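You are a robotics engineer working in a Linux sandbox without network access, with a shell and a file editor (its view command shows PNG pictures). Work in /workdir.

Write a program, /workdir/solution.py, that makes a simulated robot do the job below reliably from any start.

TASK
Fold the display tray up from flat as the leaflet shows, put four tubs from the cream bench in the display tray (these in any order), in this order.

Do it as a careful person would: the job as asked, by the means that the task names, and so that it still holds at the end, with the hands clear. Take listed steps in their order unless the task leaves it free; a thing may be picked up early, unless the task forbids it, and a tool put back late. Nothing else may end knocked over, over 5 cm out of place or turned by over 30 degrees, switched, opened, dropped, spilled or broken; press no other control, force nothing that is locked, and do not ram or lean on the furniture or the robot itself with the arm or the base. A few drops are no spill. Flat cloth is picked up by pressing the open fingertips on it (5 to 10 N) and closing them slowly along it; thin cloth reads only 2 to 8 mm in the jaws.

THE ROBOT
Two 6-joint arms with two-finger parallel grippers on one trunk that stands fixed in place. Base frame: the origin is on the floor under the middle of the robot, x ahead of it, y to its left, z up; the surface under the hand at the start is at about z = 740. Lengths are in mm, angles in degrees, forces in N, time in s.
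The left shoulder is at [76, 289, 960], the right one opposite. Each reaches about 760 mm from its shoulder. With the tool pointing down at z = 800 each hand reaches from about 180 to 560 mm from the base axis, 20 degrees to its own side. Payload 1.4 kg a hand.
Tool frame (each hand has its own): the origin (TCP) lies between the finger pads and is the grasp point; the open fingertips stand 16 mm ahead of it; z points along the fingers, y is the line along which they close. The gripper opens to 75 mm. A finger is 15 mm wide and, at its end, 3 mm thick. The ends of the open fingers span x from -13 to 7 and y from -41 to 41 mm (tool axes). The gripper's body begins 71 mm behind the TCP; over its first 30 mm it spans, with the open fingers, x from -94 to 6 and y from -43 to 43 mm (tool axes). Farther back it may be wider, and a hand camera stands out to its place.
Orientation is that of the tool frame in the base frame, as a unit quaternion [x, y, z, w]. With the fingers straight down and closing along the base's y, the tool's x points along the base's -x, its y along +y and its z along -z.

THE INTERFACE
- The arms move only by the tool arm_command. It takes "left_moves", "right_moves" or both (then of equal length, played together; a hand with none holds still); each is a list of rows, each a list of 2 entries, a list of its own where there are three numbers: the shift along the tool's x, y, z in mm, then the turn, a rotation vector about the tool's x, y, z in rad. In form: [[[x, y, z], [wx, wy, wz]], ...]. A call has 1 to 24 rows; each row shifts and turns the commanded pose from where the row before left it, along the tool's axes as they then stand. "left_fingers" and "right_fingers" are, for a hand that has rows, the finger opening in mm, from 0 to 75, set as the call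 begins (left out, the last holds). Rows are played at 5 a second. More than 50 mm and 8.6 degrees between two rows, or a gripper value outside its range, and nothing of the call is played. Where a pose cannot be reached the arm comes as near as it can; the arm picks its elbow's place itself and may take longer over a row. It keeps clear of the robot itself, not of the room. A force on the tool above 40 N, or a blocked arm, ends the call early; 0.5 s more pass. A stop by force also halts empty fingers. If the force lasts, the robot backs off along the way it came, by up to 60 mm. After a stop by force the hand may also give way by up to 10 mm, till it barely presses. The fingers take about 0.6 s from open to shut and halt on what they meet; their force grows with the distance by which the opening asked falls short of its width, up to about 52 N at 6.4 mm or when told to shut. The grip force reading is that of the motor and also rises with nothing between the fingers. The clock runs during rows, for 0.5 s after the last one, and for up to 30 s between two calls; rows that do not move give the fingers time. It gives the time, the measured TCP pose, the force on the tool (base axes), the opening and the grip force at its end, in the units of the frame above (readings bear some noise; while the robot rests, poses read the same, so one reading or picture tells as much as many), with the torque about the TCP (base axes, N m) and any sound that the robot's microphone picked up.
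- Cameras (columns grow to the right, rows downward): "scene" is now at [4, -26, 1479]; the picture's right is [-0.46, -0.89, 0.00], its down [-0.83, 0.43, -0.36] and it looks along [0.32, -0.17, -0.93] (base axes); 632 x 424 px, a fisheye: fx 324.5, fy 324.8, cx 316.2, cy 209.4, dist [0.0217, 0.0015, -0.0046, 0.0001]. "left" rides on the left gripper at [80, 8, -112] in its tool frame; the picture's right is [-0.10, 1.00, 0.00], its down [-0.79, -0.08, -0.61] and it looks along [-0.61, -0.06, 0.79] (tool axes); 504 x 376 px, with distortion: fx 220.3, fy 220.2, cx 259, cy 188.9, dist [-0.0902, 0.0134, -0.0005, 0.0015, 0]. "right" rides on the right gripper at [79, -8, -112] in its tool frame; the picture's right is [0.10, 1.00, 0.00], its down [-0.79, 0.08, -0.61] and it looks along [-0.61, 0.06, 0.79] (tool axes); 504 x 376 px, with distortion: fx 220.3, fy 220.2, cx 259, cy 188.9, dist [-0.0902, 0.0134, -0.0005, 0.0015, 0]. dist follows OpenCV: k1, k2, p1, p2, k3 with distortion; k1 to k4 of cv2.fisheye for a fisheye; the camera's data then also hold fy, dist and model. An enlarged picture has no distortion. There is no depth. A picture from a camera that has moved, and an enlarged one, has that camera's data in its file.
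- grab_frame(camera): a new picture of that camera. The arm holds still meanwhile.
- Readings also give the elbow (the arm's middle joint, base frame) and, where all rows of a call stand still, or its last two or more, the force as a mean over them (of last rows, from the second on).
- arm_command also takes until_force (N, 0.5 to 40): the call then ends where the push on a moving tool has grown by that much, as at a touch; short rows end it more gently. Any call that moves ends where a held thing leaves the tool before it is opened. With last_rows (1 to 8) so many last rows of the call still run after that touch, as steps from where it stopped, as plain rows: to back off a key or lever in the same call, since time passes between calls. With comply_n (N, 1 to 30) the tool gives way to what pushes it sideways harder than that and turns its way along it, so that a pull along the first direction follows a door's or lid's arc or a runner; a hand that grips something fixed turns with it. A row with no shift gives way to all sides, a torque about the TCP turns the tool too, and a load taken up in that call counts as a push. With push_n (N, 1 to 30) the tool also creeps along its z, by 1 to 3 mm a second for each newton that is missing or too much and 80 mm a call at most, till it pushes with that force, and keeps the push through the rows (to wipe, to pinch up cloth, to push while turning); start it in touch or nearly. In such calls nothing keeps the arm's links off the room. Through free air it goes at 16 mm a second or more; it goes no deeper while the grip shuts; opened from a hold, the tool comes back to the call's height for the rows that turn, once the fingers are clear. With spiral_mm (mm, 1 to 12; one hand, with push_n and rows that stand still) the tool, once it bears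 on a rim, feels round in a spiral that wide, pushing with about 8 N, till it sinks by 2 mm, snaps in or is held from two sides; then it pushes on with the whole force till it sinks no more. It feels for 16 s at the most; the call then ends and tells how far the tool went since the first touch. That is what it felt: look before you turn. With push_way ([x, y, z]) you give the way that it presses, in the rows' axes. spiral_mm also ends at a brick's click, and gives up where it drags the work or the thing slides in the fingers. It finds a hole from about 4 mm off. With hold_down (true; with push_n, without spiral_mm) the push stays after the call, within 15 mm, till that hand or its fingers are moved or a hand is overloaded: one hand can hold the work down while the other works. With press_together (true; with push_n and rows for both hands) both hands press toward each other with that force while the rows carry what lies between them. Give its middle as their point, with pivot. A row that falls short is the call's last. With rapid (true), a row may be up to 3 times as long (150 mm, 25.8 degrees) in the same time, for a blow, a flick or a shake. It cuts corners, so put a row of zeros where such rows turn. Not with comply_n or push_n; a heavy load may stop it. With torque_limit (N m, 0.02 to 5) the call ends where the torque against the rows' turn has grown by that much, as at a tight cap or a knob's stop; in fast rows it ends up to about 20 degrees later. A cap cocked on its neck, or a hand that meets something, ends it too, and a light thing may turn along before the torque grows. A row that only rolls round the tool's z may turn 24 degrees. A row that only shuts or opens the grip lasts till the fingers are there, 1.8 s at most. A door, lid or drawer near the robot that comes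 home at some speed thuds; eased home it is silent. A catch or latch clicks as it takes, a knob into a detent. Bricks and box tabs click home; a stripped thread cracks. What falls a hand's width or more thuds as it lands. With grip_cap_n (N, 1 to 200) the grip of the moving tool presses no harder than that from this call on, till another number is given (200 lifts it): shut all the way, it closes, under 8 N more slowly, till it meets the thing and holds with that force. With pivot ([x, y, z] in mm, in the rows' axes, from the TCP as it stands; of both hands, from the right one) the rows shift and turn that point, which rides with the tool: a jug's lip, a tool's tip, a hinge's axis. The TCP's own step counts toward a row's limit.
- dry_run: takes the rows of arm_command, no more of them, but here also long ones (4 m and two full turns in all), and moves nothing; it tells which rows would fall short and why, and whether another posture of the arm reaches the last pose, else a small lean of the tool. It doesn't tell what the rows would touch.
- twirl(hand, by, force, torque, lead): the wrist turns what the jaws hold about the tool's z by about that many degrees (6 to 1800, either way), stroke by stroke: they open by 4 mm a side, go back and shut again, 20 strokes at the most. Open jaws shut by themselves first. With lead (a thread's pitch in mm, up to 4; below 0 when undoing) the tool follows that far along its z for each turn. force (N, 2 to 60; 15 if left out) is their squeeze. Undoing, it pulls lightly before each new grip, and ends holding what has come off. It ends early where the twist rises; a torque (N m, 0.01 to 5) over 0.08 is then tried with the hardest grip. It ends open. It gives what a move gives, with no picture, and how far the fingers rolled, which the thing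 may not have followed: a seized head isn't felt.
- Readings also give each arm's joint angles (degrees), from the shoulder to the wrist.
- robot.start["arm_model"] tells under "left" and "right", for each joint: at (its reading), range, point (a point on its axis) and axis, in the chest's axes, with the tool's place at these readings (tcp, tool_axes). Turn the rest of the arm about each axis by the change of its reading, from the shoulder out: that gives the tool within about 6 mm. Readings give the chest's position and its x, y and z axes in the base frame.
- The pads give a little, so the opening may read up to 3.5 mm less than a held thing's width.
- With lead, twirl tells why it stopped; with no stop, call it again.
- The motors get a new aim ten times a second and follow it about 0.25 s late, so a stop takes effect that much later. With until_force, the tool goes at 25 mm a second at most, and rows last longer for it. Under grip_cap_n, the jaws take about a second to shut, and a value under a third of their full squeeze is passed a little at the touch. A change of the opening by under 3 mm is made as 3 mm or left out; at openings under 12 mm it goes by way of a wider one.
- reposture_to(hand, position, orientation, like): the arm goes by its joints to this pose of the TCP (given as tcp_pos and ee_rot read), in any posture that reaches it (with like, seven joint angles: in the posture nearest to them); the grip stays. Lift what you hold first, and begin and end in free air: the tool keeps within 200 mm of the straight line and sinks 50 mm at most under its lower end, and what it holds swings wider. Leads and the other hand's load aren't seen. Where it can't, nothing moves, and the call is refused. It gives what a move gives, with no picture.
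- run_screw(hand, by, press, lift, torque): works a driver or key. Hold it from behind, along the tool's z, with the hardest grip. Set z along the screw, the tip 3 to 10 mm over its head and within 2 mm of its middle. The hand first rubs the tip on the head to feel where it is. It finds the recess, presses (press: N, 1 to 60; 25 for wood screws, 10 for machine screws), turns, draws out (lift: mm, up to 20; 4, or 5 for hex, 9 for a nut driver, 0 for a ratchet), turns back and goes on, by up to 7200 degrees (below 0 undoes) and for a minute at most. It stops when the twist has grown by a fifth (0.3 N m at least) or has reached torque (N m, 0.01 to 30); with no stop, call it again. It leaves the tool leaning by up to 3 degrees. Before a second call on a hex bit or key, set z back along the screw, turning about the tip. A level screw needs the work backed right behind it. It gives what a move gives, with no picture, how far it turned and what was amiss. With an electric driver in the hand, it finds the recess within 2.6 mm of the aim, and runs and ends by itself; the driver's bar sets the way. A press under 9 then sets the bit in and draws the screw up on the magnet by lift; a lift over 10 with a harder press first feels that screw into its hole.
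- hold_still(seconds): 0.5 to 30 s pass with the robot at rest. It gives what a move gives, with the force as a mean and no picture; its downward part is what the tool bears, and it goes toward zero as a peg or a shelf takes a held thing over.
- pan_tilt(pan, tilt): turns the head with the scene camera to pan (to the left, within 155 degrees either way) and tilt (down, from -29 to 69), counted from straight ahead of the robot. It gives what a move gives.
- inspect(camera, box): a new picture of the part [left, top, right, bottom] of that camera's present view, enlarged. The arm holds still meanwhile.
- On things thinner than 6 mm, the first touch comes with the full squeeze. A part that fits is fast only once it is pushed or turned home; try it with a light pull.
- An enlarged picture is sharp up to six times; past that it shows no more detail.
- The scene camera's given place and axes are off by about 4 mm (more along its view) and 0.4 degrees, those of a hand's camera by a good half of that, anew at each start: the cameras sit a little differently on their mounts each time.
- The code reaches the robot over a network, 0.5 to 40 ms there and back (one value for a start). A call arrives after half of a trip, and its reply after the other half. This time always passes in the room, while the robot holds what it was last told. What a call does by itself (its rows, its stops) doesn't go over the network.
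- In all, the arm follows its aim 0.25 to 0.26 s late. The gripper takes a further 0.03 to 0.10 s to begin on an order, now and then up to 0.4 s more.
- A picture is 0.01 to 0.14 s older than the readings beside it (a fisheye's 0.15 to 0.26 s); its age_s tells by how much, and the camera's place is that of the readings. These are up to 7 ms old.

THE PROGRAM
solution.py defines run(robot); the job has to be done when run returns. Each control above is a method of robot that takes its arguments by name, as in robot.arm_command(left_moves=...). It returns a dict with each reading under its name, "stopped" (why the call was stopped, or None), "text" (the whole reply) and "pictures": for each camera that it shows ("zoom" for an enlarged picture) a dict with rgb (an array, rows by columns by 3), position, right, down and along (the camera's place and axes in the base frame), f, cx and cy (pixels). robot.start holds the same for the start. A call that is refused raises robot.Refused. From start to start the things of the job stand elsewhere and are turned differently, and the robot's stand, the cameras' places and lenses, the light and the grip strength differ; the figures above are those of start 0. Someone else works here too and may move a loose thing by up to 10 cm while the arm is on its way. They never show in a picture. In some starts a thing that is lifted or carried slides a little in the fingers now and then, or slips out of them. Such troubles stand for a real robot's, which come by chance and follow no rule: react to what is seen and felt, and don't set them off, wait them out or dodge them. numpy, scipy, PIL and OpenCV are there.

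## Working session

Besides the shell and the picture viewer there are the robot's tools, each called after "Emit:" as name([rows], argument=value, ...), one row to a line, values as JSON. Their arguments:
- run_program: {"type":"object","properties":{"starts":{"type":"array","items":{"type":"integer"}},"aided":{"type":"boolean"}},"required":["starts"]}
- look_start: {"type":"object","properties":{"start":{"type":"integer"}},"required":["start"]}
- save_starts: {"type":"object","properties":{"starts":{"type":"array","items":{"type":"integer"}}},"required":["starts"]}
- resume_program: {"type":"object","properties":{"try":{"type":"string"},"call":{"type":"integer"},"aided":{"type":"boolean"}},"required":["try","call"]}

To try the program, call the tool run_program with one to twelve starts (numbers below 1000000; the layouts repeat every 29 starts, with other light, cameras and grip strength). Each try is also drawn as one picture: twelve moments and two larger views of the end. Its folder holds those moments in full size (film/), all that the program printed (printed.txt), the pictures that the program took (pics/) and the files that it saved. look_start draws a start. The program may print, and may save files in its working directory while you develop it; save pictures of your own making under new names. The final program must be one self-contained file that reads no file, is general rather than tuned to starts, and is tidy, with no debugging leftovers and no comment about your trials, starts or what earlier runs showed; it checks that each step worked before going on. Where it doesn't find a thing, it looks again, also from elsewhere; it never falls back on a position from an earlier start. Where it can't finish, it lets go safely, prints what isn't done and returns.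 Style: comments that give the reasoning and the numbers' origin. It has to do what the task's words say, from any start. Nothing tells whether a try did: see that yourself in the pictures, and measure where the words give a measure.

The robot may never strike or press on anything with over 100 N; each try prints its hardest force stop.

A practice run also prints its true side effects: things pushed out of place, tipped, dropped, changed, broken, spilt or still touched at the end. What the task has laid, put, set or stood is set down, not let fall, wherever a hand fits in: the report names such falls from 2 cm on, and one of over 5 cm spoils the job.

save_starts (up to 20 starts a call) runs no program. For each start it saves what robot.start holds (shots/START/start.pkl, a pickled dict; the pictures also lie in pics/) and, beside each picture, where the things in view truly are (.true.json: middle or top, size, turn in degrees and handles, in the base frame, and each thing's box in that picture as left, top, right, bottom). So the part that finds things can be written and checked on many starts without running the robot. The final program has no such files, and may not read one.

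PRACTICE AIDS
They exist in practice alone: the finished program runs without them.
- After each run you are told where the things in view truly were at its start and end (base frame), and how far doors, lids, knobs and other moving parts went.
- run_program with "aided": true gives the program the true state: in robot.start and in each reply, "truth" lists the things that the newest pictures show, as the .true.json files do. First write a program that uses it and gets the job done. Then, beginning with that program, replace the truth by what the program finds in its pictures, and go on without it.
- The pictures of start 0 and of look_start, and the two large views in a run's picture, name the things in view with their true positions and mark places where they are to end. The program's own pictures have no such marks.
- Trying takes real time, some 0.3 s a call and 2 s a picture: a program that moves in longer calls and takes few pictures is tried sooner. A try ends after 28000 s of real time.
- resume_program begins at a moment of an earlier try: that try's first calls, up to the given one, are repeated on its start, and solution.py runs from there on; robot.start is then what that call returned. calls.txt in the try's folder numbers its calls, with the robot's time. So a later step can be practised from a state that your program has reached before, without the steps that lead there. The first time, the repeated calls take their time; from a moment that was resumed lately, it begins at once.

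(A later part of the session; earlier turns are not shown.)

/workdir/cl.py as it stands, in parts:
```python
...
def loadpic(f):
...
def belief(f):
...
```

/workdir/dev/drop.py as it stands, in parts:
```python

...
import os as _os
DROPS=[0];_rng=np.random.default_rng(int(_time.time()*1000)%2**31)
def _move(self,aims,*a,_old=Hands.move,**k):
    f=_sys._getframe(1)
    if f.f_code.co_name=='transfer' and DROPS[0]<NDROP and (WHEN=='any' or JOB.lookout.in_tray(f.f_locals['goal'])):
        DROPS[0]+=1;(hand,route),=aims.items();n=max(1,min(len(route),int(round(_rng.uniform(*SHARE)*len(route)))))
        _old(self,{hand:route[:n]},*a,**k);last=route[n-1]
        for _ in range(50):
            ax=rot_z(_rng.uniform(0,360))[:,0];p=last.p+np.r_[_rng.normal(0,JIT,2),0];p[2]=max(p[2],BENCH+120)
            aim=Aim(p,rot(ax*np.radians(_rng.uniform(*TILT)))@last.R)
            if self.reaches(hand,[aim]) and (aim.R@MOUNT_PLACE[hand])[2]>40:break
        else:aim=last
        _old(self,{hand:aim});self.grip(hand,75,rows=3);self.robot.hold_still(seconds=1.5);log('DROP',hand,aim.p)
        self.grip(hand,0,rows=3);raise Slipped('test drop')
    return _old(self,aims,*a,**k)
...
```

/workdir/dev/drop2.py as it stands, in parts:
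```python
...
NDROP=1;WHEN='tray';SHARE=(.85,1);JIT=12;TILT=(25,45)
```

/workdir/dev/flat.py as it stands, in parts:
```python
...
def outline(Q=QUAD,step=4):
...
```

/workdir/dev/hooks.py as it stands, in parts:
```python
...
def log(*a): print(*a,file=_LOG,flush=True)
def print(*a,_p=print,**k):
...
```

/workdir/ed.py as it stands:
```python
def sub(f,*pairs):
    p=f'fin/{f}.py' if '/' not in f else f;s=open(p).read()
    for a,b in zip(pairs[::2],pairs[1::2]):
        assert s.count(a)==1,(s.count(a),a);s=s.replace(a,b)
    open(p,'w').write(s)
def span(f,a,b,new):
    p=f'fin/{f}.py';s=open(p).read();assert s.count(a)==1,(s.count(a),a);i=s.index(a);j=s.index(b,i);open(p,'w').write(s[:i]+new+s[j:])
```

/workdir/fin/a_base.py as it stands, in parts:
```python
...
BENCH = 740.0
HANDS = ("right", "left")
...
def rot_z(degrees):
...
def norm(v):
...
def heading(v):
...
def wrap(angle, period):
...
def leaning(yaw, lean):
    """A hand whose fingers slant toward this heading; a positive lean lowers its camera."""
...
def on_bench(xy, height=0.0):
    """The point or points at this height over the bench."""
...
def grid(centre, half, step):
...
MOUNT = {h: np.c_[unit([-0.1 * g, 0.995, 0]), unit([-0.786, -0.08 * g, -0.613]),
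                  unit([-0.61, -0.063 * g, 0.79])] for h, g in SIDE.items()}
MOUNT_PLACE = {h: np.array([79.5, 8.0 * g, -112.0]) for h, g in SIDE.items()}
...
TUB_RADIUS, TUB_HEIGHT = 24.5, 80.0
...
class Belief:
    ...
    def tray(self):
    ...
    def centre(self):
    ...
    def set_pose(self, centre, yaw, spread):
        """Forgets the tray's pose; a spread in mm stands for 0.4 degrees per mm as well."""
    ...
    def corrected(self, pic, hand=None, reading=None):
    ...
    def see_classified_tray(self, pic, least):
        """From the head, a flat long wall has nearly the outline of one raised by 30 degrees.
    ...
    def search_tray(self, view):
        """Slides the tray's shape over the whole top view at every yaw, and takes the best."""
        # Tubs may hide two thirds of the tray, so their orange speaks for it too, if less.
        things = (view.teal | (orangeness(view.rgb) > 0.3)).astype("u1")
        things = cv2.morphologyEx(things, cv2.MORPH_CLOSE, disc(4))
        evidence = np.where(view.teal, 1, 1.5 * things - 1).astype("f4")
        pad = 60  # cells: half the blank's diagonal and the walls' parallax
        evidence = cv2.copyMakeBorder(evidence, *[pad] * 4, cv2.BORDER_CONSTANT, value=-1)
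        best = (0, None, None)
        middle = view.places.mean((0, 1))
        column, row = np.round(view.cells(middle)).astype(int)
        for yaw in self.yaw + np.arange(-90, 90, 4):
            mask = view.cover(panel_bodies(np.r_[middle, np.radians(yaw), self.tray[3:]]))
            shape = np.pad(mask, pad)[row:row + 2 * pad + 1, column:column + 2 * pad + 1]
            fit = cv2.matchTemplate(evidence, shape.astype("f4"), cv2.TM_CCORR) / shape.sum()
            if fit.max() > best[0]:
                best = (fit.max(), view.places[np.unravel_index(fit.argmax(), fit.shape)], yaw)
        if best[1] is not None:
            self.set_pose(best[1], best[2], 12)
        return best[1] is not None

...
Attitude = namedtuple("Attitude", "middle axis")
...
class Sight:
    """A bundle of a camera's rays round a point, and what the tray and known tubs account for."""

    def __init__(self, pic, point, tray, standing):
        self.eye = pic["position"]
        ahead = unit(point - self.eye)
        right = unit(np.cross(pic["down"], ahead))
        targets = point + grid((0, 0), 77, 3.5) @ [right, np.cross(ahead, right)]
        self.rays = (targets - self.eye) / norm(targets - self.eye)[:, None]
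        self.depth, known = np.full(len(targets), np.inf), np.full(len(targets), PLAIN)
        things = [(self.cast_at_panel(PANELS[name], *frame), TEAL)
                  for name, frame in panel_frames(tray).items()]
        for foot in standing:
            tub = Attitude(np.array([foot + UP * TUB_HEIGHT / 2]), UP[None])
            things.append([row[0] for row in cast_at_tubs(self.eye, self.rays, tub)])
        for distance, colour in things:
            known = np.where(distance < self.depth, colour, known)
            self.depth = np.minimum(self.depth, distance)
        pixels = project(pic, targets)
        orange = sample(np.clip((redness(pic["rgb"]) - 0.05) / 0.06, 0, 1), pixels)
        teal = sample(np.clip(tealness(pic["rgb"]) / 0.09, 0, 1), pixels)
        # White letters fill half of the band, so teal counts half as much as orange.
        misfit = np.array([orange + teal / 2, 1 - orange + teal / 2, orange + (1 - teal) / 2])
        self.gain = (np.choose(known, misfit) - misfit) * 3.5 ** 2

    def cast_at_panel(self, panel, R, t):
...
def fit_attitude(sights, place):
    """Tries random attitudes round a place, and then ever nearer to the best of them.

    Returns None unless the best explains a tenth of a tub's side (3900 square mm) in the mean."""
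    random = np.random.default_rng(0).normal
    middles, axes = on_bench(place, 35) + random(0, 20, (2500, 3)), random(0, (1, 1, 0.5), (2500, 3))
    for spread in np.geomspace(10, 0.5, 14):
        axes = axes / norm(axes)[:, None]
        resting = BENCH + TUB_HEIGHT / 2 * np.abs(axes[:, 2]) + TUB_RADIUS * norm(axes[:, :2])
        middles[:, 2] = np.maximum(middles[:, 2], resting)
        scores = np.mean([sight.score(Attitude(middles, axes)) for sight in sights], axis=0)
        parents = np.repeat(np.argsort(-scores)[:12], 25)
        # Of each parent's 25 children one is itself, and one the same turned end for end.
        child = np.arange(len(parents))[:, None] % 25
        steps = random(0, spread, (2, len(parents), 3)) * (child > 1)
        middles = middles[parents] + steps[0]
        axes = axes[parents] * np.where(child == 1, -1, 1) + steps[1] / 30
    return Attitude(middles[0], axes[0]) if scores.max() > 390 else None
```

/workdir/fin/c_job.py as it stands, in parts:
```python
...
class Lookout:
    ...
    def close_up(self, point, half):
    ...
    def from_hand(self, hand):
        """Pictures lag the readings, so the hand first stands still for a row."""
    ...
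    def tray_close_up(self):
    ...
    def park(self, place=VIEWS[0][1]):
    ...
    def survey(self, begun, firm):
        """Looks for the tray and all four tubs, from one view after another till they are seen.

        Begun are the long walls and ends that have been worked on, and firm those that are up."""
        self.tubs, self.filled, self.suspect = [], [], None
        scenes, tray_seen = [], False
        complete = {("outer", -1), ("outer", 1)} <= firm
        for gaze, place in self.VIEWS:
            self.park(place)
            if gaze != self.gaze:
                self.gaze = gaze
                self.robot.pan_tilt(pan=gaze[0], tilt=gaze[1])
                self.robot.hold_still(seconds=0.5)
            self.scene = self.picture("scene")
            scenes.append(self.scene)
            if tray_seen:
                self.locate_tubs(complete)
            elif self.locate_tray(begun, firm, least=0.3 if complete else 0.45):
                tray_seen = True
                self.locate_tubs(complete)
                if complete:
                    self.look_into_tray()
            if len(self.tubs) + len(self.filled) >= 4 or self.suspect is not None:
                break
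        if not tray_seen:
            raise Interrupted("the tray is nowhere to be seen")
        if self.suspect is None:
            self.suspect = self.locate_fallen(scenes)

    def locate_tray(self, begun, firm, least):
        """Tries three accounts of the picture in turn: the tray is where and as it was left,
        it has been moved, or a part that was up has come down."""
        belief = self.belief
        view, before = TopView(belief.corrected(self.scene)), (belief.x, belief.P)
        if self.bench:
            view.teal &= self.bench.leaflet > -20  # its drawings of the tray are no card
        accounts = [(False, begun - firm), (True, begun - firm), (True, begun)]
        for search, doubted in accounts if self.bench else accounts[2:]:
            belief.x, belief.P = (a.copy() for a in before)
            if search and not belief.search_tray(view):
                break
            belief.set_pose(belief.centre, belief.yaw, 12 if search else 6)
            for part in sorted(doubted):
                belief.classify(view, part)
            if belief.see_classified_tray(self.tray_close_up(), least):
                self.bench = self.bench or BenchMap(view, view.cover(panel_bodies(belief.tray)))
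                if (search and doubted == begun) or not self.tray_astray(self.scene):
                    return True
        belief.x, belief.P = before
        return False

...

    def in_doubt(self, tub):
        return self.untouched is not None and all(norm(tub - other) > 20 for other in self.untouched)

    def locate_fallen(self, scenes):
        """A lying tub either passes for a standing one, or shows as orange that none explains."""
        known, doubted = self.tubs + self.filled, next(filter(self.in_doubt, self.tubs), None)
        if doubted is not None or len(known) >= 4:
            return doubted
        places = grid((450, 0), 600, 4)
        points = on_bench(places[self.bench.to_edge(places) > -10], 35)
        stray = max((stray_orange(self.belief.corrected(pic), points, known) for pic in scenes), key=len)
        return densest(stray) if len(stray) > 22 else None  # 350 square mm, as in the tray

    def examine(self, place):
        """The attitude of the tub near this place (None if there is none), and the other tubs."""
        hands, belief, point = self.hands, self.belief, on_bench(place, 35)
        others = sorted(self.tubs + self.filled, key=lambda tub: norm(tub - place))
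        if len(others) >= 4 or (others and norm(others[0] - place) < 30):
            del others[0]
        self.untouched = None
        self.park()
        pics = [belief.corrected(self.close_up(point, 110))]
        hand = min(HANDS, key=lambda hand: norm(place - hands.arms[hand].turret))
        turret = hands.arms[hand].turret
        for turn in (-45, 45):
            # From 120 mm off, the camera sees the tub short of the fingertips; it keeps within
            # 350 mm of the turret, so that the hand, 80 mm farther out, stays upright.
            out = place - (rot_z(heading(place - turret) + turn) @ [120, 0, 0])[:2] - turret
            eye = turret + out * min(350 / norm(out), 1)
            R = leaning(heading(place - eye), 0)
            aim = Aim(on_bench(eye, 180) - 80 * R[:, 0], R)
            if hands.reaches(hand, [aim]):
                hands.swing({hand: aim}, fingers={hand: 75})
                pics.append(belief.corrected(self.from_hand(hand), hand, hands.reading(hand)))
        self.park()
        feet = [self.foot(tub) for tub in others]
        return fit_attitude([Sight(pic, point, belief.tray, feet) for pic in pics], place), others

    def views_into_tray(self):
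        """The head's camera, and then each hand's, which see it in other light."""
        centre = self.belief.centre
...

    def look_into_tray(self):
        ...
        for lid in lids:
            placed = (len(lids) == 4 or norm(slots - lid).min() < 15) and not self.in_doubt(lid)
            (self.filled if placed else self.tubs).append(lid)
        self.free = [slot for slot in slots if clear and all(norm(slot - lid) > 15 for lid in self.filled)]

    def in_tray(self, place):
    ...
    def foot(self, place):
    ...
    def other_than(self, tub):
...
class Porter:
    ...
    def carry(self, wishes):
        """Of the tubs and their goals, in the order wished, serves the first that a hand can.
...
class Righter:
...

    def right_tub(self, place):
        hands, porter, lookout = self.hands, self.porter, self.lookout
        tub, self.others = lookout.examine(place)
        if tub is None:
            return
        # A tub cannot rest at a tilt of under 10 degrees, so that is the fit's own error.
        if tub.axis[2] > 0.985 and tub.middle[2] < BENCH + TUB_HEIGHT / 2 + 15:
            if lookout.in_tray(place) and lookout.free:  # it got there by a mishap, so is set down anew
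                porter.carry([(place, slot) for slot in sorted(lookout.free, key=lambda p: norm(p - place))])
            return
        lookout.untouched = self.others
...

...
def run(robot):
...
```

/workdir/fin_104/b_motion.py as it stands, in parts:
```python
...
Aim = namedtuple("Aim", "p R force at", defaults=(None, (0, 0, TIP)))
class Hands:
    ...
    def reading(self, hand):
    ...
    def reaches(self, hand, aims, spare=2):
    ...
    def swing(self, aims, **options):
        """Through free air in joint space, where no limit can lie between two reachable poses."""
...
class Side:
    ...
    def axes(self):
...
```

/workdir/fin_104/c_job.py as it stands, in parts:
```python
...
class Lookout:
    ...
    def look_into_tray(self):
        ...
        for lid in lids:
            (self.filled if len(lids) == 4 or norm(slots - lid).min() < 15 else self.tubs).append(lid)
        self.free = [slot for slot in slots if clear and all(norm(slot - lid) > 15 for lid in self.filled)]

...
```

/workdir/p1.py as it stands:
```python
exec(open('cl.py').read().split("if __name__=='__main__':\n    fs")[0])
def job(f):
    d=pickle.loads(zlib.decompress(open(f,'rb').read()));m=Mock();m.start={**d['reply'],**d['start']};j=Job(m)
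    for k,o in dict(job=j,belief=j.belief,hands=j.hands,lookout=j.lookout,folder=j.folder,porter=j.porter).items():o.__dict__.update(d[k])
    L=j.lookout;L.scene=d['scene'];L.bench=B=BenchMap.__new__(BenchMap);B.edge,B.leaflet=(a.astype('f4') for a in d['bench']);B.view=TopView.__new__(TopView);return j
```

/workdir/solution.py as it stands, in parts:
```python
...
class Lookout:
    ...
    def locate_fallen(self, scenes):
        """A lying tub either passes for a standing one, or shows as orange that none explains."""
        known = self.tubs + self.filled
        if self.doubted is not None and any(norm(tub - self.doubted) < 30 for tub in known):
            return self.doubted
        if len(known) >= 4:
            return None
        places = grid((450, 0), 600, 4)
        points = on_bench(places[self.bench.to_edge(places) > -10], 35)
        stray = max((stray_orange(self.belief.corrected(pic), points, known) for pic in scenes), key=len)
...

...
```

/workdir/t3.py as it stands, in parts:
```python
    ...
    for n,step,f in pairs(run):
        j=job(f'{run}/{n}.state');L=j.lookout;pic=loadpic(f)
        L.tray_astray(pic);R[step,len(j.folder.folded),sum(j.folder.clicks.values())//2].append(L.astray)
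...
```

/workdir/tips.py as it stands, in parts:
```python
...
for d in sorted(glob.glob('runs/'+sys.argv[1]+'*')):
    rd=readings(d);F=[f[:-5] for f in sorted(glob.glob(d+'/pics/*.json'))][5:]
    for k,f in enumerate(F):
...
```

View /workdir/o.png

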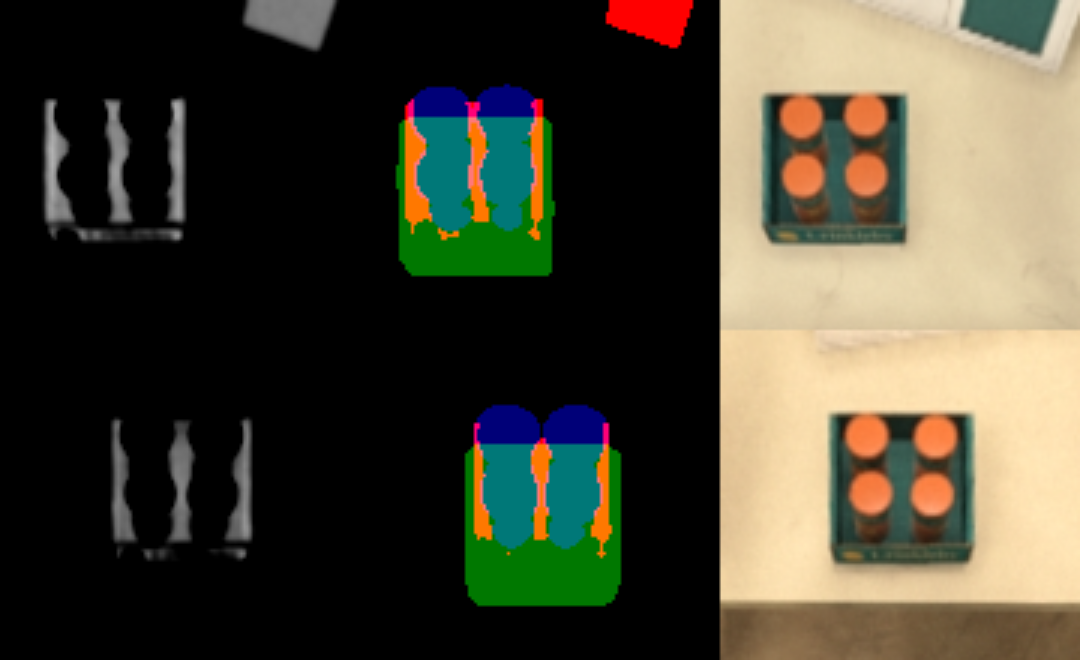

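```bash
cd /workdir && python3 - <<'E'
import glob,re,numpy as np
A={}
for f in glob.glob('runs/103*/log.txt')+glob.glob('runs/09[45]*/log.txt')+glob.glob('runs/105*/log.txt'):
    L=open(f).read().split('\n')
    for i,l in enumerate(L):
        if l.startswith('   see scene True') and L[i+1].startswith('   found'):
            st=next((x.split()[6] for x in L[i:] if x.startswith('STEP')),'?');A.setdefault(st,[]).append(float(l.split()[4]))
for k,v in A.items():print(k,len(v),np.percentile(v,[0,2,10,50,90]).round(2))
from ed import *
sub('a_base','''        for yaw in self.yaw + np.arange(-90, 90, 4):
''','''        # Folded, it is so nearly square that only the lesser turn tells its ends from its sides.
        most = 44 if self.tray[3:].min() > np.radians(60) else 90
        for yaw in self.yaw + np.arange(-most, most, 4):
''')
E
cat > t8.py <<'E'
exec(open('p1.py').read())
from multiprocessing import Pool
def one(run):
    S=[l.split() for l in open(run+'/log.txt') if l.startswith('STEP')]
    if S[-1][6]!='None':return []
    j=job(f'{run}/{S[-1][1]}.state');b=j.belief;L=j.lookout
    f=sorted(glob.glob(run+'/pics/*scene.json'))[-1][:-5];n=int(f.split('/')[-1].split('_')[0])
    z=loadpic(f'{run}/pics/{n+1}_zoom');L.scene=loadpic(f);L.tray_close_up=lambda:z
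    c,y=b.centre.copy(),b.yaw;rng=np.random.default_rng(n);x0=(b.x.copy(),b.P.copy());out=[];Q=[]
    old=b.see_classified_tray
    def see(pic,least):
        r=old(pic,least);Q.append(round(float(r),2));return r
    b.see_classified_tray=see
    for k in range(14):
        b.x,b.P=(a.copy() for a in x0);Q.clear()
        d=rng.normal(0,45,2)*[(1,1),(1,.1),(.1,1)][k%3];dy=rng.uniform(-30,30)*(k%2)
        b.set_pose(c+d,y+dy,1)
        ok=L.locate_tray(j.folder.begun,j.folder.firm,0.3)
        good=ok and norm(b.centre-c)<3 and abs(wrap(b.yaw-y,180))<2 and np.degrees(b.tray[3:]).min()>60
        out.append((good,run[5:],d.round(),round(dy),ok,list(Q),(b.centre-c).round(),round(wrap(b.yaw-y,180)),int(np.degrees(b.tray[3:]).min())))
    return out
if __name__=='__main__':
    R=sum(Pool().map(one,sorted(glob.glob('runs/103_*')+glob.glob('runs/095_*'))),[])
    for r in R:
        if not r[0]:print(*r[1:])
    print(sum(r[0] for r in R),len(R))
E
time python3 t8.py
```

```text
calibrate 37 [0.8  0.89 0.98 1.   1.  ]
stand_aside 121 [0.84 0.9  0.98 1.   1.  ]
drag 89 [0.86 0.91 0.96 1.   1.  ]
fold_side 79 [0.85 0.85 0.88 0.95 1.  ]
swivel 39 [0.76 0.78 0.81 0.86 0.92]
fold_end 84 [0.69 0.7  0.76 0.89 0.97]
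stand_in_tray 157 [0.65 0.66 0.7  0.75 0.8 ]
None 38 [0.66 0.68 0.71 0.76 0.8 ]
095_start40024 [26.  7.] -1 True [0.58] [14.  0.] 0 84
095_start40025 [-28. -10.] 0 True [0.41] [-32.  -1.] 0 83
095_start40026 [-28. -10.] 0 True [0.42] [-31.  -0.] 0 84
095_start40027 [-40. -12.] 0 True [0.38] [-46.  -0.] 0 84
095_start40027 [-58.  -2.] 0 True [0.33] [-58.  -0.] 0 84
095_start40027 [-35.  -5.] 0 True [0.4] [-42.  -0.] 0 84
095_start40029 [-25.   8.] 0 True [0.38] [-23.  -0.] 0 78
095_start40030 [-28. -17.] 0 True [0.32] [-29.  -1.] 0 78
095_start40033 [28.  2.] 0 True [0.58] [15.  0.] 0 85
095_start40033 [21. -6.] 0 True [0.6] [14.  0.] 0 85
095_start40034 [20. -1.] 0 True [0.51] [14.  0.] 0 77
095_start40034 [29.  3.] 0 True [0.52] [15.  0.] 0 77
095_start40035 [-35.  -0.] 3 True [0.41] [-33.   0.] 0 82
103_start40040 [-26.   4.] 0 True [0.38] [-29.  -1.] 0 83
103_start40041 [31.  5.] 0 True [0.57] [15.  0.] 0 85
103_start40043 [-28. -17.] 0 True [0.42] [-32.  -1.] 0 84
103_start40043 [-24.   3.] 0 True [0.52] [-6. -0.] 0 84
103_start40046 [-29.  12.] 0 True [0.44] [-33.  -1.] 0 84
103_start40046 [-28.  -0.] 0 True [0.44] [-32.  -1.] 0 84
103_start40047 [26. -9.] -12 True [0.62] [13.  0.] 0 85
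316 336
real	0m44.072s
user	1m21.952s
sys	0m3.670s
```

```bash
cd /workdir && python3 - <<'E'
from ed import *
sub('c_job','self.locate_tray(begun, firm, least=0.3 if complete else 0.45):','self.locate_tray(begun, firm, complete):',
'def locate_tray(self, begun, firm, least):','def locate_tray(self, begun, firm, complete):',
'''            if belief.see_classified_tray(self.tray_close_up(), least):
''','''            # Tubs hide up to a third of the finished tray's outline. A fit that finds less may have
            # latched on to the wrong edges, and so is good enough only after a search.
            least = (0.3 if search else 0.65) if complete else 0.45
            if belief.see_classified_tray(self.tray_close_up(), least):
''')
E
python3 mk.py; head -2 cl.py; sed -i 's/j.folder.firm,0.3)/j.folder.firm,True)/' t8.py; python3 t8.py; cat runs/107_start50009/calls.txt | sed -n 355,368p;  cat runs/107_start50009/pics/407_right.json
```

```text
exec(open('mock.py').read().split("if __name__")[0])
import glob,json,pickle,zlib
336 336
355 558.1 s arm_command
356 558.2 s grab_frame
357 562.1 s arm_command
358 563.0 s arm_command
359 563.0 s inspect
360 566.3 s arm_command
361 567.1 s arm_command
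362 567.1 s grab_frame
363 570.8 s arm_command
364 571.5 s arm_command
365 571.5 s grab_frame
366 575.0 s arm_command
367 577.9 s inspect
368 582.4 s arm_command
{"position": [318.4, -59.6, 1029.4], "right": [0.1469, 0.988, 0.0487], "down": [0.777, -0.1457, 0.6124], "along": [0.6121, -0.0522, -0.789], "f": 220.3, "cx": 259.0, "cy": 188.9, "fy": 220.2, "dist": [-0.0902, 0.0134, -0.0005, 0.0015, 0], "model": "radial", "age_s": 0.026}
```

```bash
cd /workdir && grep -n "MOUNT" fin/a_base.py; grep -n "def camera_map" -A36 fin/a_base.py; cat mock.py | head -20
```

```text
224:MOUNT = {h: np.c_[unit([-0.1 * g, 0.995, 0]), unit([-0.786, -0.08 * g, -0.613]),
226:MOUNT_PLACE = {h: np.array([79.5, 8.0 * g, -112.0]) for h, g in SIDE.items()}
697:        A[:, self.ARM[hand][18:]] = np.kron(np.eye(2), reading[1] @ MOUNT[hand])
707:        index, axes = self.ARM[hand][18:], np.kron(np.eye(2), R @ MOUNT[hand])
689:    def camera_map(self, pic, hand=None, reading=None):
690-        """The matrix that turns the state into the error of the scene camera or a hand's."""
691-        if hand is None:
692-            return np.eye(self.SIZE)[self.SCENE]
693-        self.reset(self.PLAY, 0, np.r_[[0.6] * 3, np.radians([0.25] * 3)])
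694-        A = self.hand_map(hand, *reading)
695-        A[:, self.PLAY] = np.eye(6)
696-        A = carried_to(pic["position"] - reading[0]) @ A
697-        A[:, self.ARM[hand][18:]] = np.kron(np.eye(2), reading[1] @ MOUNT[hand])
698-        return A
699-
700-    def corrected(self, pic, hand=None, reading=None):
701-        return displaced(pic, self.camera_map(pic, hand, reading) @ self.x)
702-
703-    def see_fingertips(self, pic, hand, reading, opening):
704-        """Ties the hand's camera to its own fingertips (at x = 6 in the tool's frame)."""
705-        p, R = reading
706-        tips = np.array([p + R @ [6, g * (opening / 2 + 1.2), TIP] for g in (1, -1)])
707-        index, axes = self.ARM[hand][18:], np.kron(np.eye(2), R @ MOUNT[hand])
708-
709-        def pixels(error):
710-            return project(displaced(pic, axes @ error), tips).ravel()
711-
712-        expected = pixels(self.x[index])
713-        seen = find_fingertips(pic, expected.reshape(2, 2))
714-        if seen is None:
715-            return False
716-        J = np.zeros((4, self.SIZE))
717-        J[:, index] = np.array([pixels(self.x[index] + d) - expected
718-                                for d in np.eye(6) * 1e-4]).T / 1e-4
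719-        firmness = np.linalg.inv(J @ self.P @ J.T + np.eye(4) * (0.12 * pic["f"] / 150) ** 2)
720-        miss = seen.ravel() - expected
721-        if miss @ firmness @ miss > 25:  # five standard deviations: that is not a fingertip
722-            return False
723-        gain = self.P @ J.T @ firmness
724-        self.x = self.x + gain @ miss
725-        self.P = self.P - gain @ J @ self.P
import pickle,sys,inspect as I
exec(''.join(open(f'fin/{f}.py').read() for f in('a_base','b_motion','c_job')))
np.set_printoptions(precision=1,suppress=True,linewidth=160)
class Mock:
    Refused=KeyError
    def __init__(s,n=3):
        s.start=pickle.load(open(f'shots/{n}/start.pkl','rb'));s.r=dict(s.start);s.worst={};s.t=0
        s.c={h:(np.array(s.r[h+'_tcp_pos'],float),Rotation.from_quat(s.r[h+'_ee_rot']).as_matrix()) for h in HANDS}
    def arm_command(s,**kw):
        st=[f.function for f in I.stack(0)[1:6]];name=[f for f in st if f not in('play','move','swing','grip','insist','shut')][0]
        n=max(len(kw.get(h+'_moves',[])) for h in HANDS);s.t+=n/5+.5
        for i in range(n):
            for h in HANDS:
                if h+'_moves' not in kw:continue
                d,w=kw[h+'_moves'][i];assert norm(d)<50 and norm(w)<.15,(name,d,w)
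                p,R=s.c[h];s.c[h]=(p+R@d,R@rot(w));k=(name,h[0]);sl=s.job.hands.arms[h].slack(*s.c[h])
                s.worst[k]=min(s.worst.get(k,99),sl)
        for h in HANDS:
            s.r[h+'_tcp_pos']=s.c[h][0];s.r[h+'_ee_rot']=Rotation.from_matrix(s.c[h][1]).as_quat()
            if h+'_fingers' in kw:s.r[h+'_gripper_width']={'tuck':10,'swivel':2.5,'pick':46}.get(name,0) if kw[h+'_fingers']<5 else kw[h+'_fingers']
```

```bash
cd /workdir && python3 - <<'E'
from ed import *
sub('a_base',
'targets = point + grid((0, 0), 77, 3.5) @','targets = point + grid((0, 0), 92, self.STEP) @',
'''the tray and known tubs account for."""

    def __init__''','''the tray and known tubs account for."""

    STEP = 4.0  # mm between the rays; the teal band is 20 wide

    def __init__''',
'''        self.gain = (np.choose(known, misfit) - misfit) * 3.5 ** 2
''','''        misfit *= self.STEP ** 2
        self.gain, self.unexplained = np.choose(known, misfit) - misfit, np.choose(known, misfit).sum()
''',
'''    Returns None unless the best explains a tenth of a tub's side (3900 square mm) in the mean."""''',
'''    Returns the best, after the mean area that is left unexplained with it."""''',
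'random(0, 20, (2500, 3)), random(0, (1, 1, 0.5), (2500, 3))','random(0, 24, (3000, 3)), random(0, (1, 1, 0.5), (3000, 3))',
'''    return Attitude(middles[0], axes[0]) if scores.max() > 390 else None
''','''    return np.mean([sight.unexplained for sight in sights]) - scores.max(), Attitude(middles[0], axes[0])
''')
span('c_job','    def examine(self, place):','    def views_into_tray','''    def views_of(self, place):
        """The head's camera, and the nearer hand's from two sides."""
        hands, belief = self.hands, self.belief
        self.park()
        pics = [belief.corrected(self.close_up(on_bench(place, 35), 110))]
        hand = min(HANDS, key=lambda hand: norm(place - hands.arms[hand].turret))
        turret = hands.arms[hand].turret
        for turn in (-45, 45):
            # From 120 mm off, the camera sees the tub short of the fingertips; it keeps within
            # 350 mm of the turret, so that the hand, 80 mm farther out, stays upright.
            out = place - (rot_z(heading(place - turret) + turn) @ [120, 0, 0])[:2] - turret
            eye = turret + out * min(350 / norm(out), 1)
            R = leaning(heading(place - eye), 0)
            aim = Aim(on_bench(eye, 180) - 80 * R[:, 0], R)
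            if hands.reaches(hand, [aim]):
                hands.swing({hand: aim}, fingers={hand: 75})
                pics.append(belief.corrected(self.from_hand(hand), hand, hands.reading(hand)))
        self.park()
        return pics

    def examine(self, place):
        """The attitude of the tub that has fallen near this place, or None; and the other tubs.

        Any of those that seem to stand there may be the fallen one, so each is left out in turn."""
        pics, seen = self.views_of(place), self.tubs + self.filled
        self.untouched = None

        def sights(standing):
            feet = [self.foot(tub) for tub in standing]
            return [Sight(pic, on_bench(place, 35), self.belief.tray, feet) for pic in pics]

        choices = [self.other_than(tub) for tub in seen if norm(tub - place) < 90] + [seen] * (len(seen) < 4)
        # To count, a fallen tub has to explain a tenth of its side (3900 square mm).
        accounts = [(np.mean([sight.unexplained for sight in sights(seen)]) - 390, None, seen)]
        accounts += [(*fit_attitude(sights(others), place), others) for others in choices]
        _, tub, others = min(accounts, key=lambda account: account[0] + 390 * (account[2] is seen and bool(account[1])))
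        return tub, others

''')
E
cat > t10.py <<'E'
exec(open('p1.py').read())
import time
def corr(b,f):
    p=loadpic(f);h=f.split('_')[-1]
    if h not in HANDS:return b.corrected(p)
    R=np.c_[p['right'],p['down'],p['along']]@np.linalg.inv(MOUNT[h]);R=Rotation.from_matrix(R).as_matrix()
    return b.corrected(p,h,(p['position']-R@MOUNT_PLACE[h],R))
def cases(run):
    out=[];P=sorted(glob.glob(run+'/pics/*.json'),key=lambda f:int(f.split('/')[-1].split('_')[0]));P=[f[:-5] for f in P];K=[f.split('_')[-1] for f in P]
    tri=[P[i:i+3] for i in range(len(P)-2) if K[i]=='zoom' and K[i+1]==K[i+2] in HANDS and i+3<len(P) and K[i+3]=='zoom' and int(P[i+2].split('/')[-1].split('_')[0])-int(P[i].split('/')[-1].split('_')[0])==6]
    L=open(run+'/log.txt').read().split('\n');S=[l.split() for l in L if l.startswith('STEP') and 'right_tub' in l];T=[l.split('| T')[1] for l in L if l.startswith('   examine')]
    return [(run,s[1],t,x) for s,t,x in zip(S,tri,T)]
if __name__=='__main__':
  for run,n,fs,T in sum([cases(r) for r in sorted(glob.glob(sys.argv[1]))],[]):
    j=job(f'{run}/{n}.state');b=j.belief;L=j.lookout;place=L.suspect;pics=[corr(b,f) for f in fs];seen=L.tubs+L.filled
    sights=lambda st:[Sight(p,on_bench(place,35),b.tray,[L.foot(t) for t in st]) for p in pics]
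    print(run,n,place,'base',round(np.mean([s.unexplained for s in sights(seen)])),T.replace("'",'').replace('.0','').replace('centre: ',''))
    for t in seen+[None]:
        if t is None or norm(t-place)<90:
            t0=time.time();u,a=fit_attitude(sights(L.other_than(t)),place);print('   without',t,round(u),a.middle,(a.axis*100).round(),'%.1f'%(time.time()-t0))
E
python3 t10.py 'runs/10[67]*'
```

```text
runs/107_start50009 357 [425.9 -74.2] base 9299  {[474, 18, 783], yaw: -46, tilt: 0} {[409, -52, 788], yaw: -98, tilt: 48} {[479, -47, 783], yaw: -30, tilt: 0} {[406, 29, 783], yaw: -109, tilt: 0}
   without [365.4 -26.5] 4370 [399.  -48.6 787.3] [  5. -73.  69.] 2.8
   without [464.4 -43.8] 8232 [440.4 -56.  821.9] [-87. -48.   6.] 3.1
   without None 6307 [398.8 -48.9 787.6] [  5. -72.  69.] 3.0
runs/107_start50009 383 [425.2 -73.7] base 8965  {[474, 18, 783], yaw: -46, tilt: 0} {[409, -52, 788], yaw: -98, tilt: 48} {[480, -47, 783], yaw: -29, tilt: 0} {[406, 29, 783], yaw: -109, tilt: 0}
   without [465.2 -43.5] 8071 [439.  -57.2 822.1] [-87. -48.  11.] 3.0
   without [367. -26.] 4042 [397.8 -48.2 788.5] [  7. -72.  69.] 2.8
   without None 5998 [398.8 -48.6 787.9] [  6. -70.  71.] 3.0
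runs/107_start50009 409 [425.4 -73.4] base 8881  {[474, 18, 783], yaw: -46, tilt: 0} {[409, -52, 788], yaw: -98, tilt: 48} {[480, -47, 783], yaw: -29, tilt: 0} {[406, 29, 783], yaw: -109, tilt: 0}
   without [465.5 -43.5] 8000 [440.1 -56.  821.9] [-89. -46.   9.] 2.7
   without [367.3 -26.6] 4037 [398.4 -48.4 787.8] [  6. -73.  69.] 2.8
   without None 5939 [398.5 -48.4 787.2] [  6. -72.  69.] 2.3
```

```bash
cd /workdir && python3 - <<'E'
from ed import *
span('c_job','        choices = [self.other_than(tub) for tub in seen','    def views_into_tray','''        # A fall, and one tub more, each have to explain a tenth of a tub's side (3900 square mm).
        accounts = [(np.mean([sight.unexplained for sight in sights(seen)]) - 390, None, seen)]
        choices = [self.other_than(tub) for tub in seen if norm(tub - place) < 90]
        for others in choices + [seen] * (len(seen) < 4):
            unexplained, tub = fit_attitude(sights(others), place)
            accounts.append((unexplained + 390 * (others is seen), tub, others))
        _, tub, others = min(accounts, key=lambda account: account[0])
        # A tub cannot rest at a tilt of under 10 degrees, so that is the fit's own error.
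        if tub is None or (tub.axis[2] > 0.985 and tub.middle[2] < BENCH + TUB_HEIGHT / 2 + 15):
            return None, seen
        return tub, others

''')
sub('c_job','''        if tub is None:
            return
        # A tub cannot rest at a tilt of under 10 degrees, so that is the fit's own error.
        if tub.axis[2] > 0.985 and tub.middle[2] < BENCH + TUB_HEIGHT / 2 + 15:
''','''        if tub is None:
''')
sub('a_base','Returns the best, after the mean area that is left unexplained with it.','Returns the area, in the mean of the sights, that the best leaves unexplained, and the best.')
E
sed -i "s/^QUIET={/QUIET={'views_of','views_into_tray',/" dev/hooks.py
sed -i 's/==6\]/>=5]/' t10.py;  python3 t10.py 'runs/106*'
python3 mk.py exp=drop2 from=105_start50009:331
```

```text
runs/106_start60001 73 [377.  264.6] base 3236  {[402, 292, 764], yaw: -2, tilt: 90} {[470, 360, 780], yaw: -93, tilt: 0} {[455, -337, 780], yaw: -94, tilt: 0} {[354, -423, 780], yaw: -101, tilt: 0}
   without [377.1 264.8] 935 [400.2 289.6 765. ] [ -1. 100.  -1.] 3.1
   without None 2659 [383.9 274.9 779.4] [ 74.  52. -43.] 2.7
runs/106_start60003 57 [384.8 242.5] base 3933  {[392, 260, 764], yaw: -84, tilt: 90} {[461, 346, 780], yaw: -104, tilt: 0} {[401, -247, 780], yaw: -74, tilt: 0} {[547, -310, 780], yaw: -74, tilt: 0}
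   without [385.  242.7] 1356 [387.  258.3 765.6] [-99. -11.   3.] 2.6
   without None 2666 [386.4 255.  769.1] [-99. -11.   2.] 2.4
```

Emit:
resume_program(try="105_start50009", call=331, aided=true)

```text
start 50009: the program ran to its end; ended at 594 s after 42 calls; force stops 0; side effects: crisp tub1 was dropped, not set down; tub was let fall 11 cm into its place; picture: runs/108_start50009/film.png
truly, at the start (base frame, mm): display tray middle [453.0, 43.0, 741.0], turned 87.0 degrees; tub middle [577.0, 321.0, 780.0], turned -74.0 degrees; display tray inside top [449.0, 43.0, 743.0], turned 87.0 degrees; tub middle [313.0, -179.0, 780.0], turned -107.0 degrees; tub middle [364.0, -347.0, 780.0], turned -69.0 degrees; tub middle [377.0, 340.0, 780.0], turned -93.0 degrees; display tray left back ear middle [342.0, -73.0, 741.0], turned to 0.0 degrees (shut 90.0, open 0.0); display tray left inner wall middle [444.0, -123.0, 741.0], turned to 0.0 degrees (shut 90.0, open 0.0); display tray left wall top middle [445.0, -96.0, 741.0], turned to 0.0 degrees (shut 90.0, open 0.0); display tray left outer wall middle [447.0, -69.0, 741.0], turned to 0.0 degrees (shut 90.0, open 0.0); display tray back wall middle [347.0, 49.0, 741.0], turned to 0.0 degrees (shut 90.0, open 0.0); display tray left front ear middle [550.0, -84.0, 741.0], turned to 0.0 degrees (shut 90.0, open 0.0); display tray front wall middle [558.0, 38.0, 741.0], turned to 0.0 degrees (shut 90.0, open 0.0); display tray right back ear middle [355.0, 170.0, 741.0], turned to 0.0 degrees (shut 90.0, open 0.0); display tray right outer wall middle [458.0, 156.0, 741.0], turned to 0.0 degrees (shut 90.0, open 0.0); display tray right wall top middle [460.0, 183.0, 741.0], turned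 to 0.0 degrees (shut 90.0, open 0.0)
truly, at the end (base frame, mm): display tray middle [445.0, -13.0, 741.0], turned 89.0 degrees; tub middle [474.0, 15.0, 783.0], turned -47.0 degrees; display tray inside top [441.0, -13.0, 743.0], turned 89.0 degrees; tub middle [405.0, -48.0, 783.0], turned -122.0 degrees; tub middle [476.0, -55.0, 783.0], turned -30.0 degrees; tub middle [406.0, 26.0, 783.0], turned -110.0 degrees; display tray left back ear middle [398.0, -97.0, 765.0], turned to 89.7 degrees (shut 90.0, open 0.0); display tray left wall top middle [443.0, -98.0, 790.0], turned to 90.0 degrees (shut 90.0, open 0.0); display tray right back ear middle [402.0, 73.0, 765.0], turned to 89.7 degrees (shut 90.0, open 0.0); display tray left outer wall middle [443.0, -102.0, 766.0], turned to 89.4 degrees (shut 90.0, open 0.0); display tray right wall top middle [447.0, 72.0, 789.0], turned to 92.5 degrees (shut 90.0, open 0.0); display tray left inner wall middle [444.0, -94.0, 766.0], turned to 89.1 degrees (shut 90.0, open 0.0)
truly, parts that move: display tray left back ear turns from 90 (shut) to 0 (open) degrees: 0 at the start, 0 to 89.7 on the way, 89.7 at the end; display tray left inner wall turns from 90 (shut) to 0 (open) degrees: 0 at the start, 0 to 89.1 on the way, 89.1 at the end; display tray left wall top turns from 90 (shut) to 0 (open) degrees: 0 at the start, 0 to 90 on the way, 90 at the end; display tray left outer wall turns from 90 (shut) to 0 (open) degrees: 0 at the start, 0 to 89.4 on the way, 89.4 at the end; display tray back wall turns from 90 (shut) to 0 (open) degrees: 0 at the start, 0 to 89.4 on the way, 89.4 at the end; display tray left front ear turns from 90 (shut) to 0 (open) degrees: 0 at the start, 0 to 0 on the way, 0 at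 the end; display tray front wall turns from 90 (shut) to 0 (open) degrees: 0 at the start, 0 to 89.4 on the way, 89.4 at the end; display tray right back ear turns from 90 (shut) to 0 (open) degrees: 0 at the start, 0 to 89.7 on the way, 89.7 at the end
stand_in_tray was interrupted: test drop
Done: the tray is folded and locked, and the four tubs stand in it.
```

```bash
cd /workdir && sed -n '/DROP/,$p' runs/108_start50009/log.txt | cut -c1-300 | head -60; grep STEP runs/108_start50009/log.txt
```

```text
DROP left [400.8 -18.3 929.2]
 345   540 transfer    l [-23.  -30.  175.7] L [32 14] e [-0.9 -0.3 -0.3] F [-3  5  1] w 0.0 45.8
PRINT stand_in_tray was interrupted: test drop
   see scene True q 0.74 m 0 [434.4  -4.1] -89.4 [86 83 87 89 85 88 89 90 90 91 90 90] | T (445,-9,741|-90) low=89 lwt=90 rwt=92
   found filled 0 | T  (474,19,783) (418,-40,783) (479,-47,783) (406,29,783)
   stray 0 [468.4 -43. ] [406.4 -36.4] [461.1  23.4] [393.7  32.7]
STEP 349 t 544 real 37 right_tub [406.4 -36.4] site [430.   0.]
   examine [406.4 -36.4] -> None others [406.4 -36.4] [468.4 -43. ] [461.1  23.4] [393.7  32.7] real 27.0 | T {'centre': [474.0, 19.0, 783.0], 'yaw': -46.0, 'tilt': 0} {'centre': [418.0, -40.0, 783.0], 'yaw': -120.0, 'tilt': 0} {'centre': [479.0, -47.0, 783.0], 'yaw': -30.0, 'tilt': 0} {'centre': [4
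   SNAP 0 examine (445,-9,741|-90) lbe=90 low=89 lwt=90 rbe=90 rwt=92
 360   573 approach    r [ 31.6 -29.1 119.1] L [0 0] e [-0.4 -0.9  0.1] F [ 4 -7 -1] w 74.9 0.1
   tubs right [406.4 -36.4] -> [411.9 -38.3] [471.1 -43.2] [397.6  34.8] [464.7  26.7] | T  (474,19,783) (418,-40,783) (479,-47,783) (406,29,783)
 363   577 seize       r [ 34.8 -25.6  48.7] L [0 0] e [ 0.8 -2.7 -1.3] F [ 3 -6  1] w 74.9 0.1
 364   580 seize       r [ 32.2 -22.4  48.5] L [0 0] e [-1.5  0.5 -1.4] F [ 0 -1  1] w 47.0 9.9
 365   582 transfer    r [ 36.6 -39.2 170.6] L [0 0] e [ 0.6 -3.   0.1] F [-3  6  1] w 47.0 10.3
 367   588 put_down    r [ 40.7 -39.1  48.9] L [-1  0] e [ 2.2 -2.8  3.9] F [ 1  0 10] w 47.0 10.1
 368   589 put_down    r [ 40.8 -38.7  44.2] L [-1  0] e [ 2.2 -2.4 -0.8] F [ 3 -5  2] w 59.8 0.1
 369   590 put_down    r [ 35.9 -34.8 117.9] L [0 0] e [ 0.2  1.3 -1.1] F [-1  0 -3] w 59.8 0.0
   see scene True q 0.75 m 1 [434.3  -8.1] 89.5 [86 83 87 89 85 88 89 90 90 91 90 90] | T (445,-13,741|89) liw=89 low=89 lwt=90 rbe=90 rwt=92
   found filled 0 | T  (474,15,783) (405,-48,783) (476,-55,783) (406,26,783)
   stray 0 [464.8 -50.8] [393.1 -44.9] [461.8  19.2] [393.1  29.1]
STEP 373 t 594 real 108 None site [430.   0.]
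PRINT Done: the tray is folded and locked, and the four tubs stand in it.
END t 594 real 108
STEP 335 t 519 real 6 stand_in_tray site [430.   0.]
STEP 349 t 544 real 37 right_tub [406.4 -36.4] site [430.   0.]
STEP 373 t 594 real 108 None site [430.   0.]
```

```bash
cd /workdir && python3 - <<'E'
from ed import *
sub('c_job','''            if lookout.in_tray(place) and lookout.free:  # it got there by a mishap, so is set down anew
                porter.carry([(place, slot) for slot in sorted(lookout.free, key=lambda p: norm(p - place))])
''','',
'''            placed = (len(lids) == 4 or norm(slots - lid).min() < 15) and not self.in_doubt(lid)
            (self.filled if placed else self.tubs).append(lid)
''','''            (self.filled if len(lids) == 4 or norm(slots - lid).min() < 15 else self.tubs).append(lid)
''',
'''    def in_doubt(self, tub):
        return self.untouched is not None and all(norm(tub - other) > 20 for other in self.untouched)

''','',
'''        known, doubted = self.tubs + self.filled, next(filter(self.in_doubt, self.tubs), None)
        if doubted is not None or len(known) >= 4:
            return doubted
''','''        known = self.tubs + self.filled
        for tub in known:
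            if self.untouched is not None and all(norm(tub - other) > 20 for other in self.untouched):
                return tub
        if len(known) >= 4:
            return None
''')
sub('dev/drop.py',"DROPS[0]<NDROP and (WHEN=='any' or JOB.lookout.in_tray(f.f_locals['goal'])):","DROPS[0]<NDROP and (WHEN=='any' or JOB.lookout.in_tray(f.f_locals['goal'])) and _rng.uniform()<PROB:",
"DROPS=[0];","PROB=1;DROPS=[0];")
E
(cat dev/drop.py; echo "PROB=.5;NDROP=2;WHEN='tray';SHARE=(.55,1.15);JIT=12;TILT=(20,45)") > dev/drop3.py
python3 mk.py exp=drop3; python3 t4.py 1 | tail -1
```

```text
36 36 [ 0  2  4 17 13] [ 0  0  0  0 36] [1.1 1.4 1.6]
```

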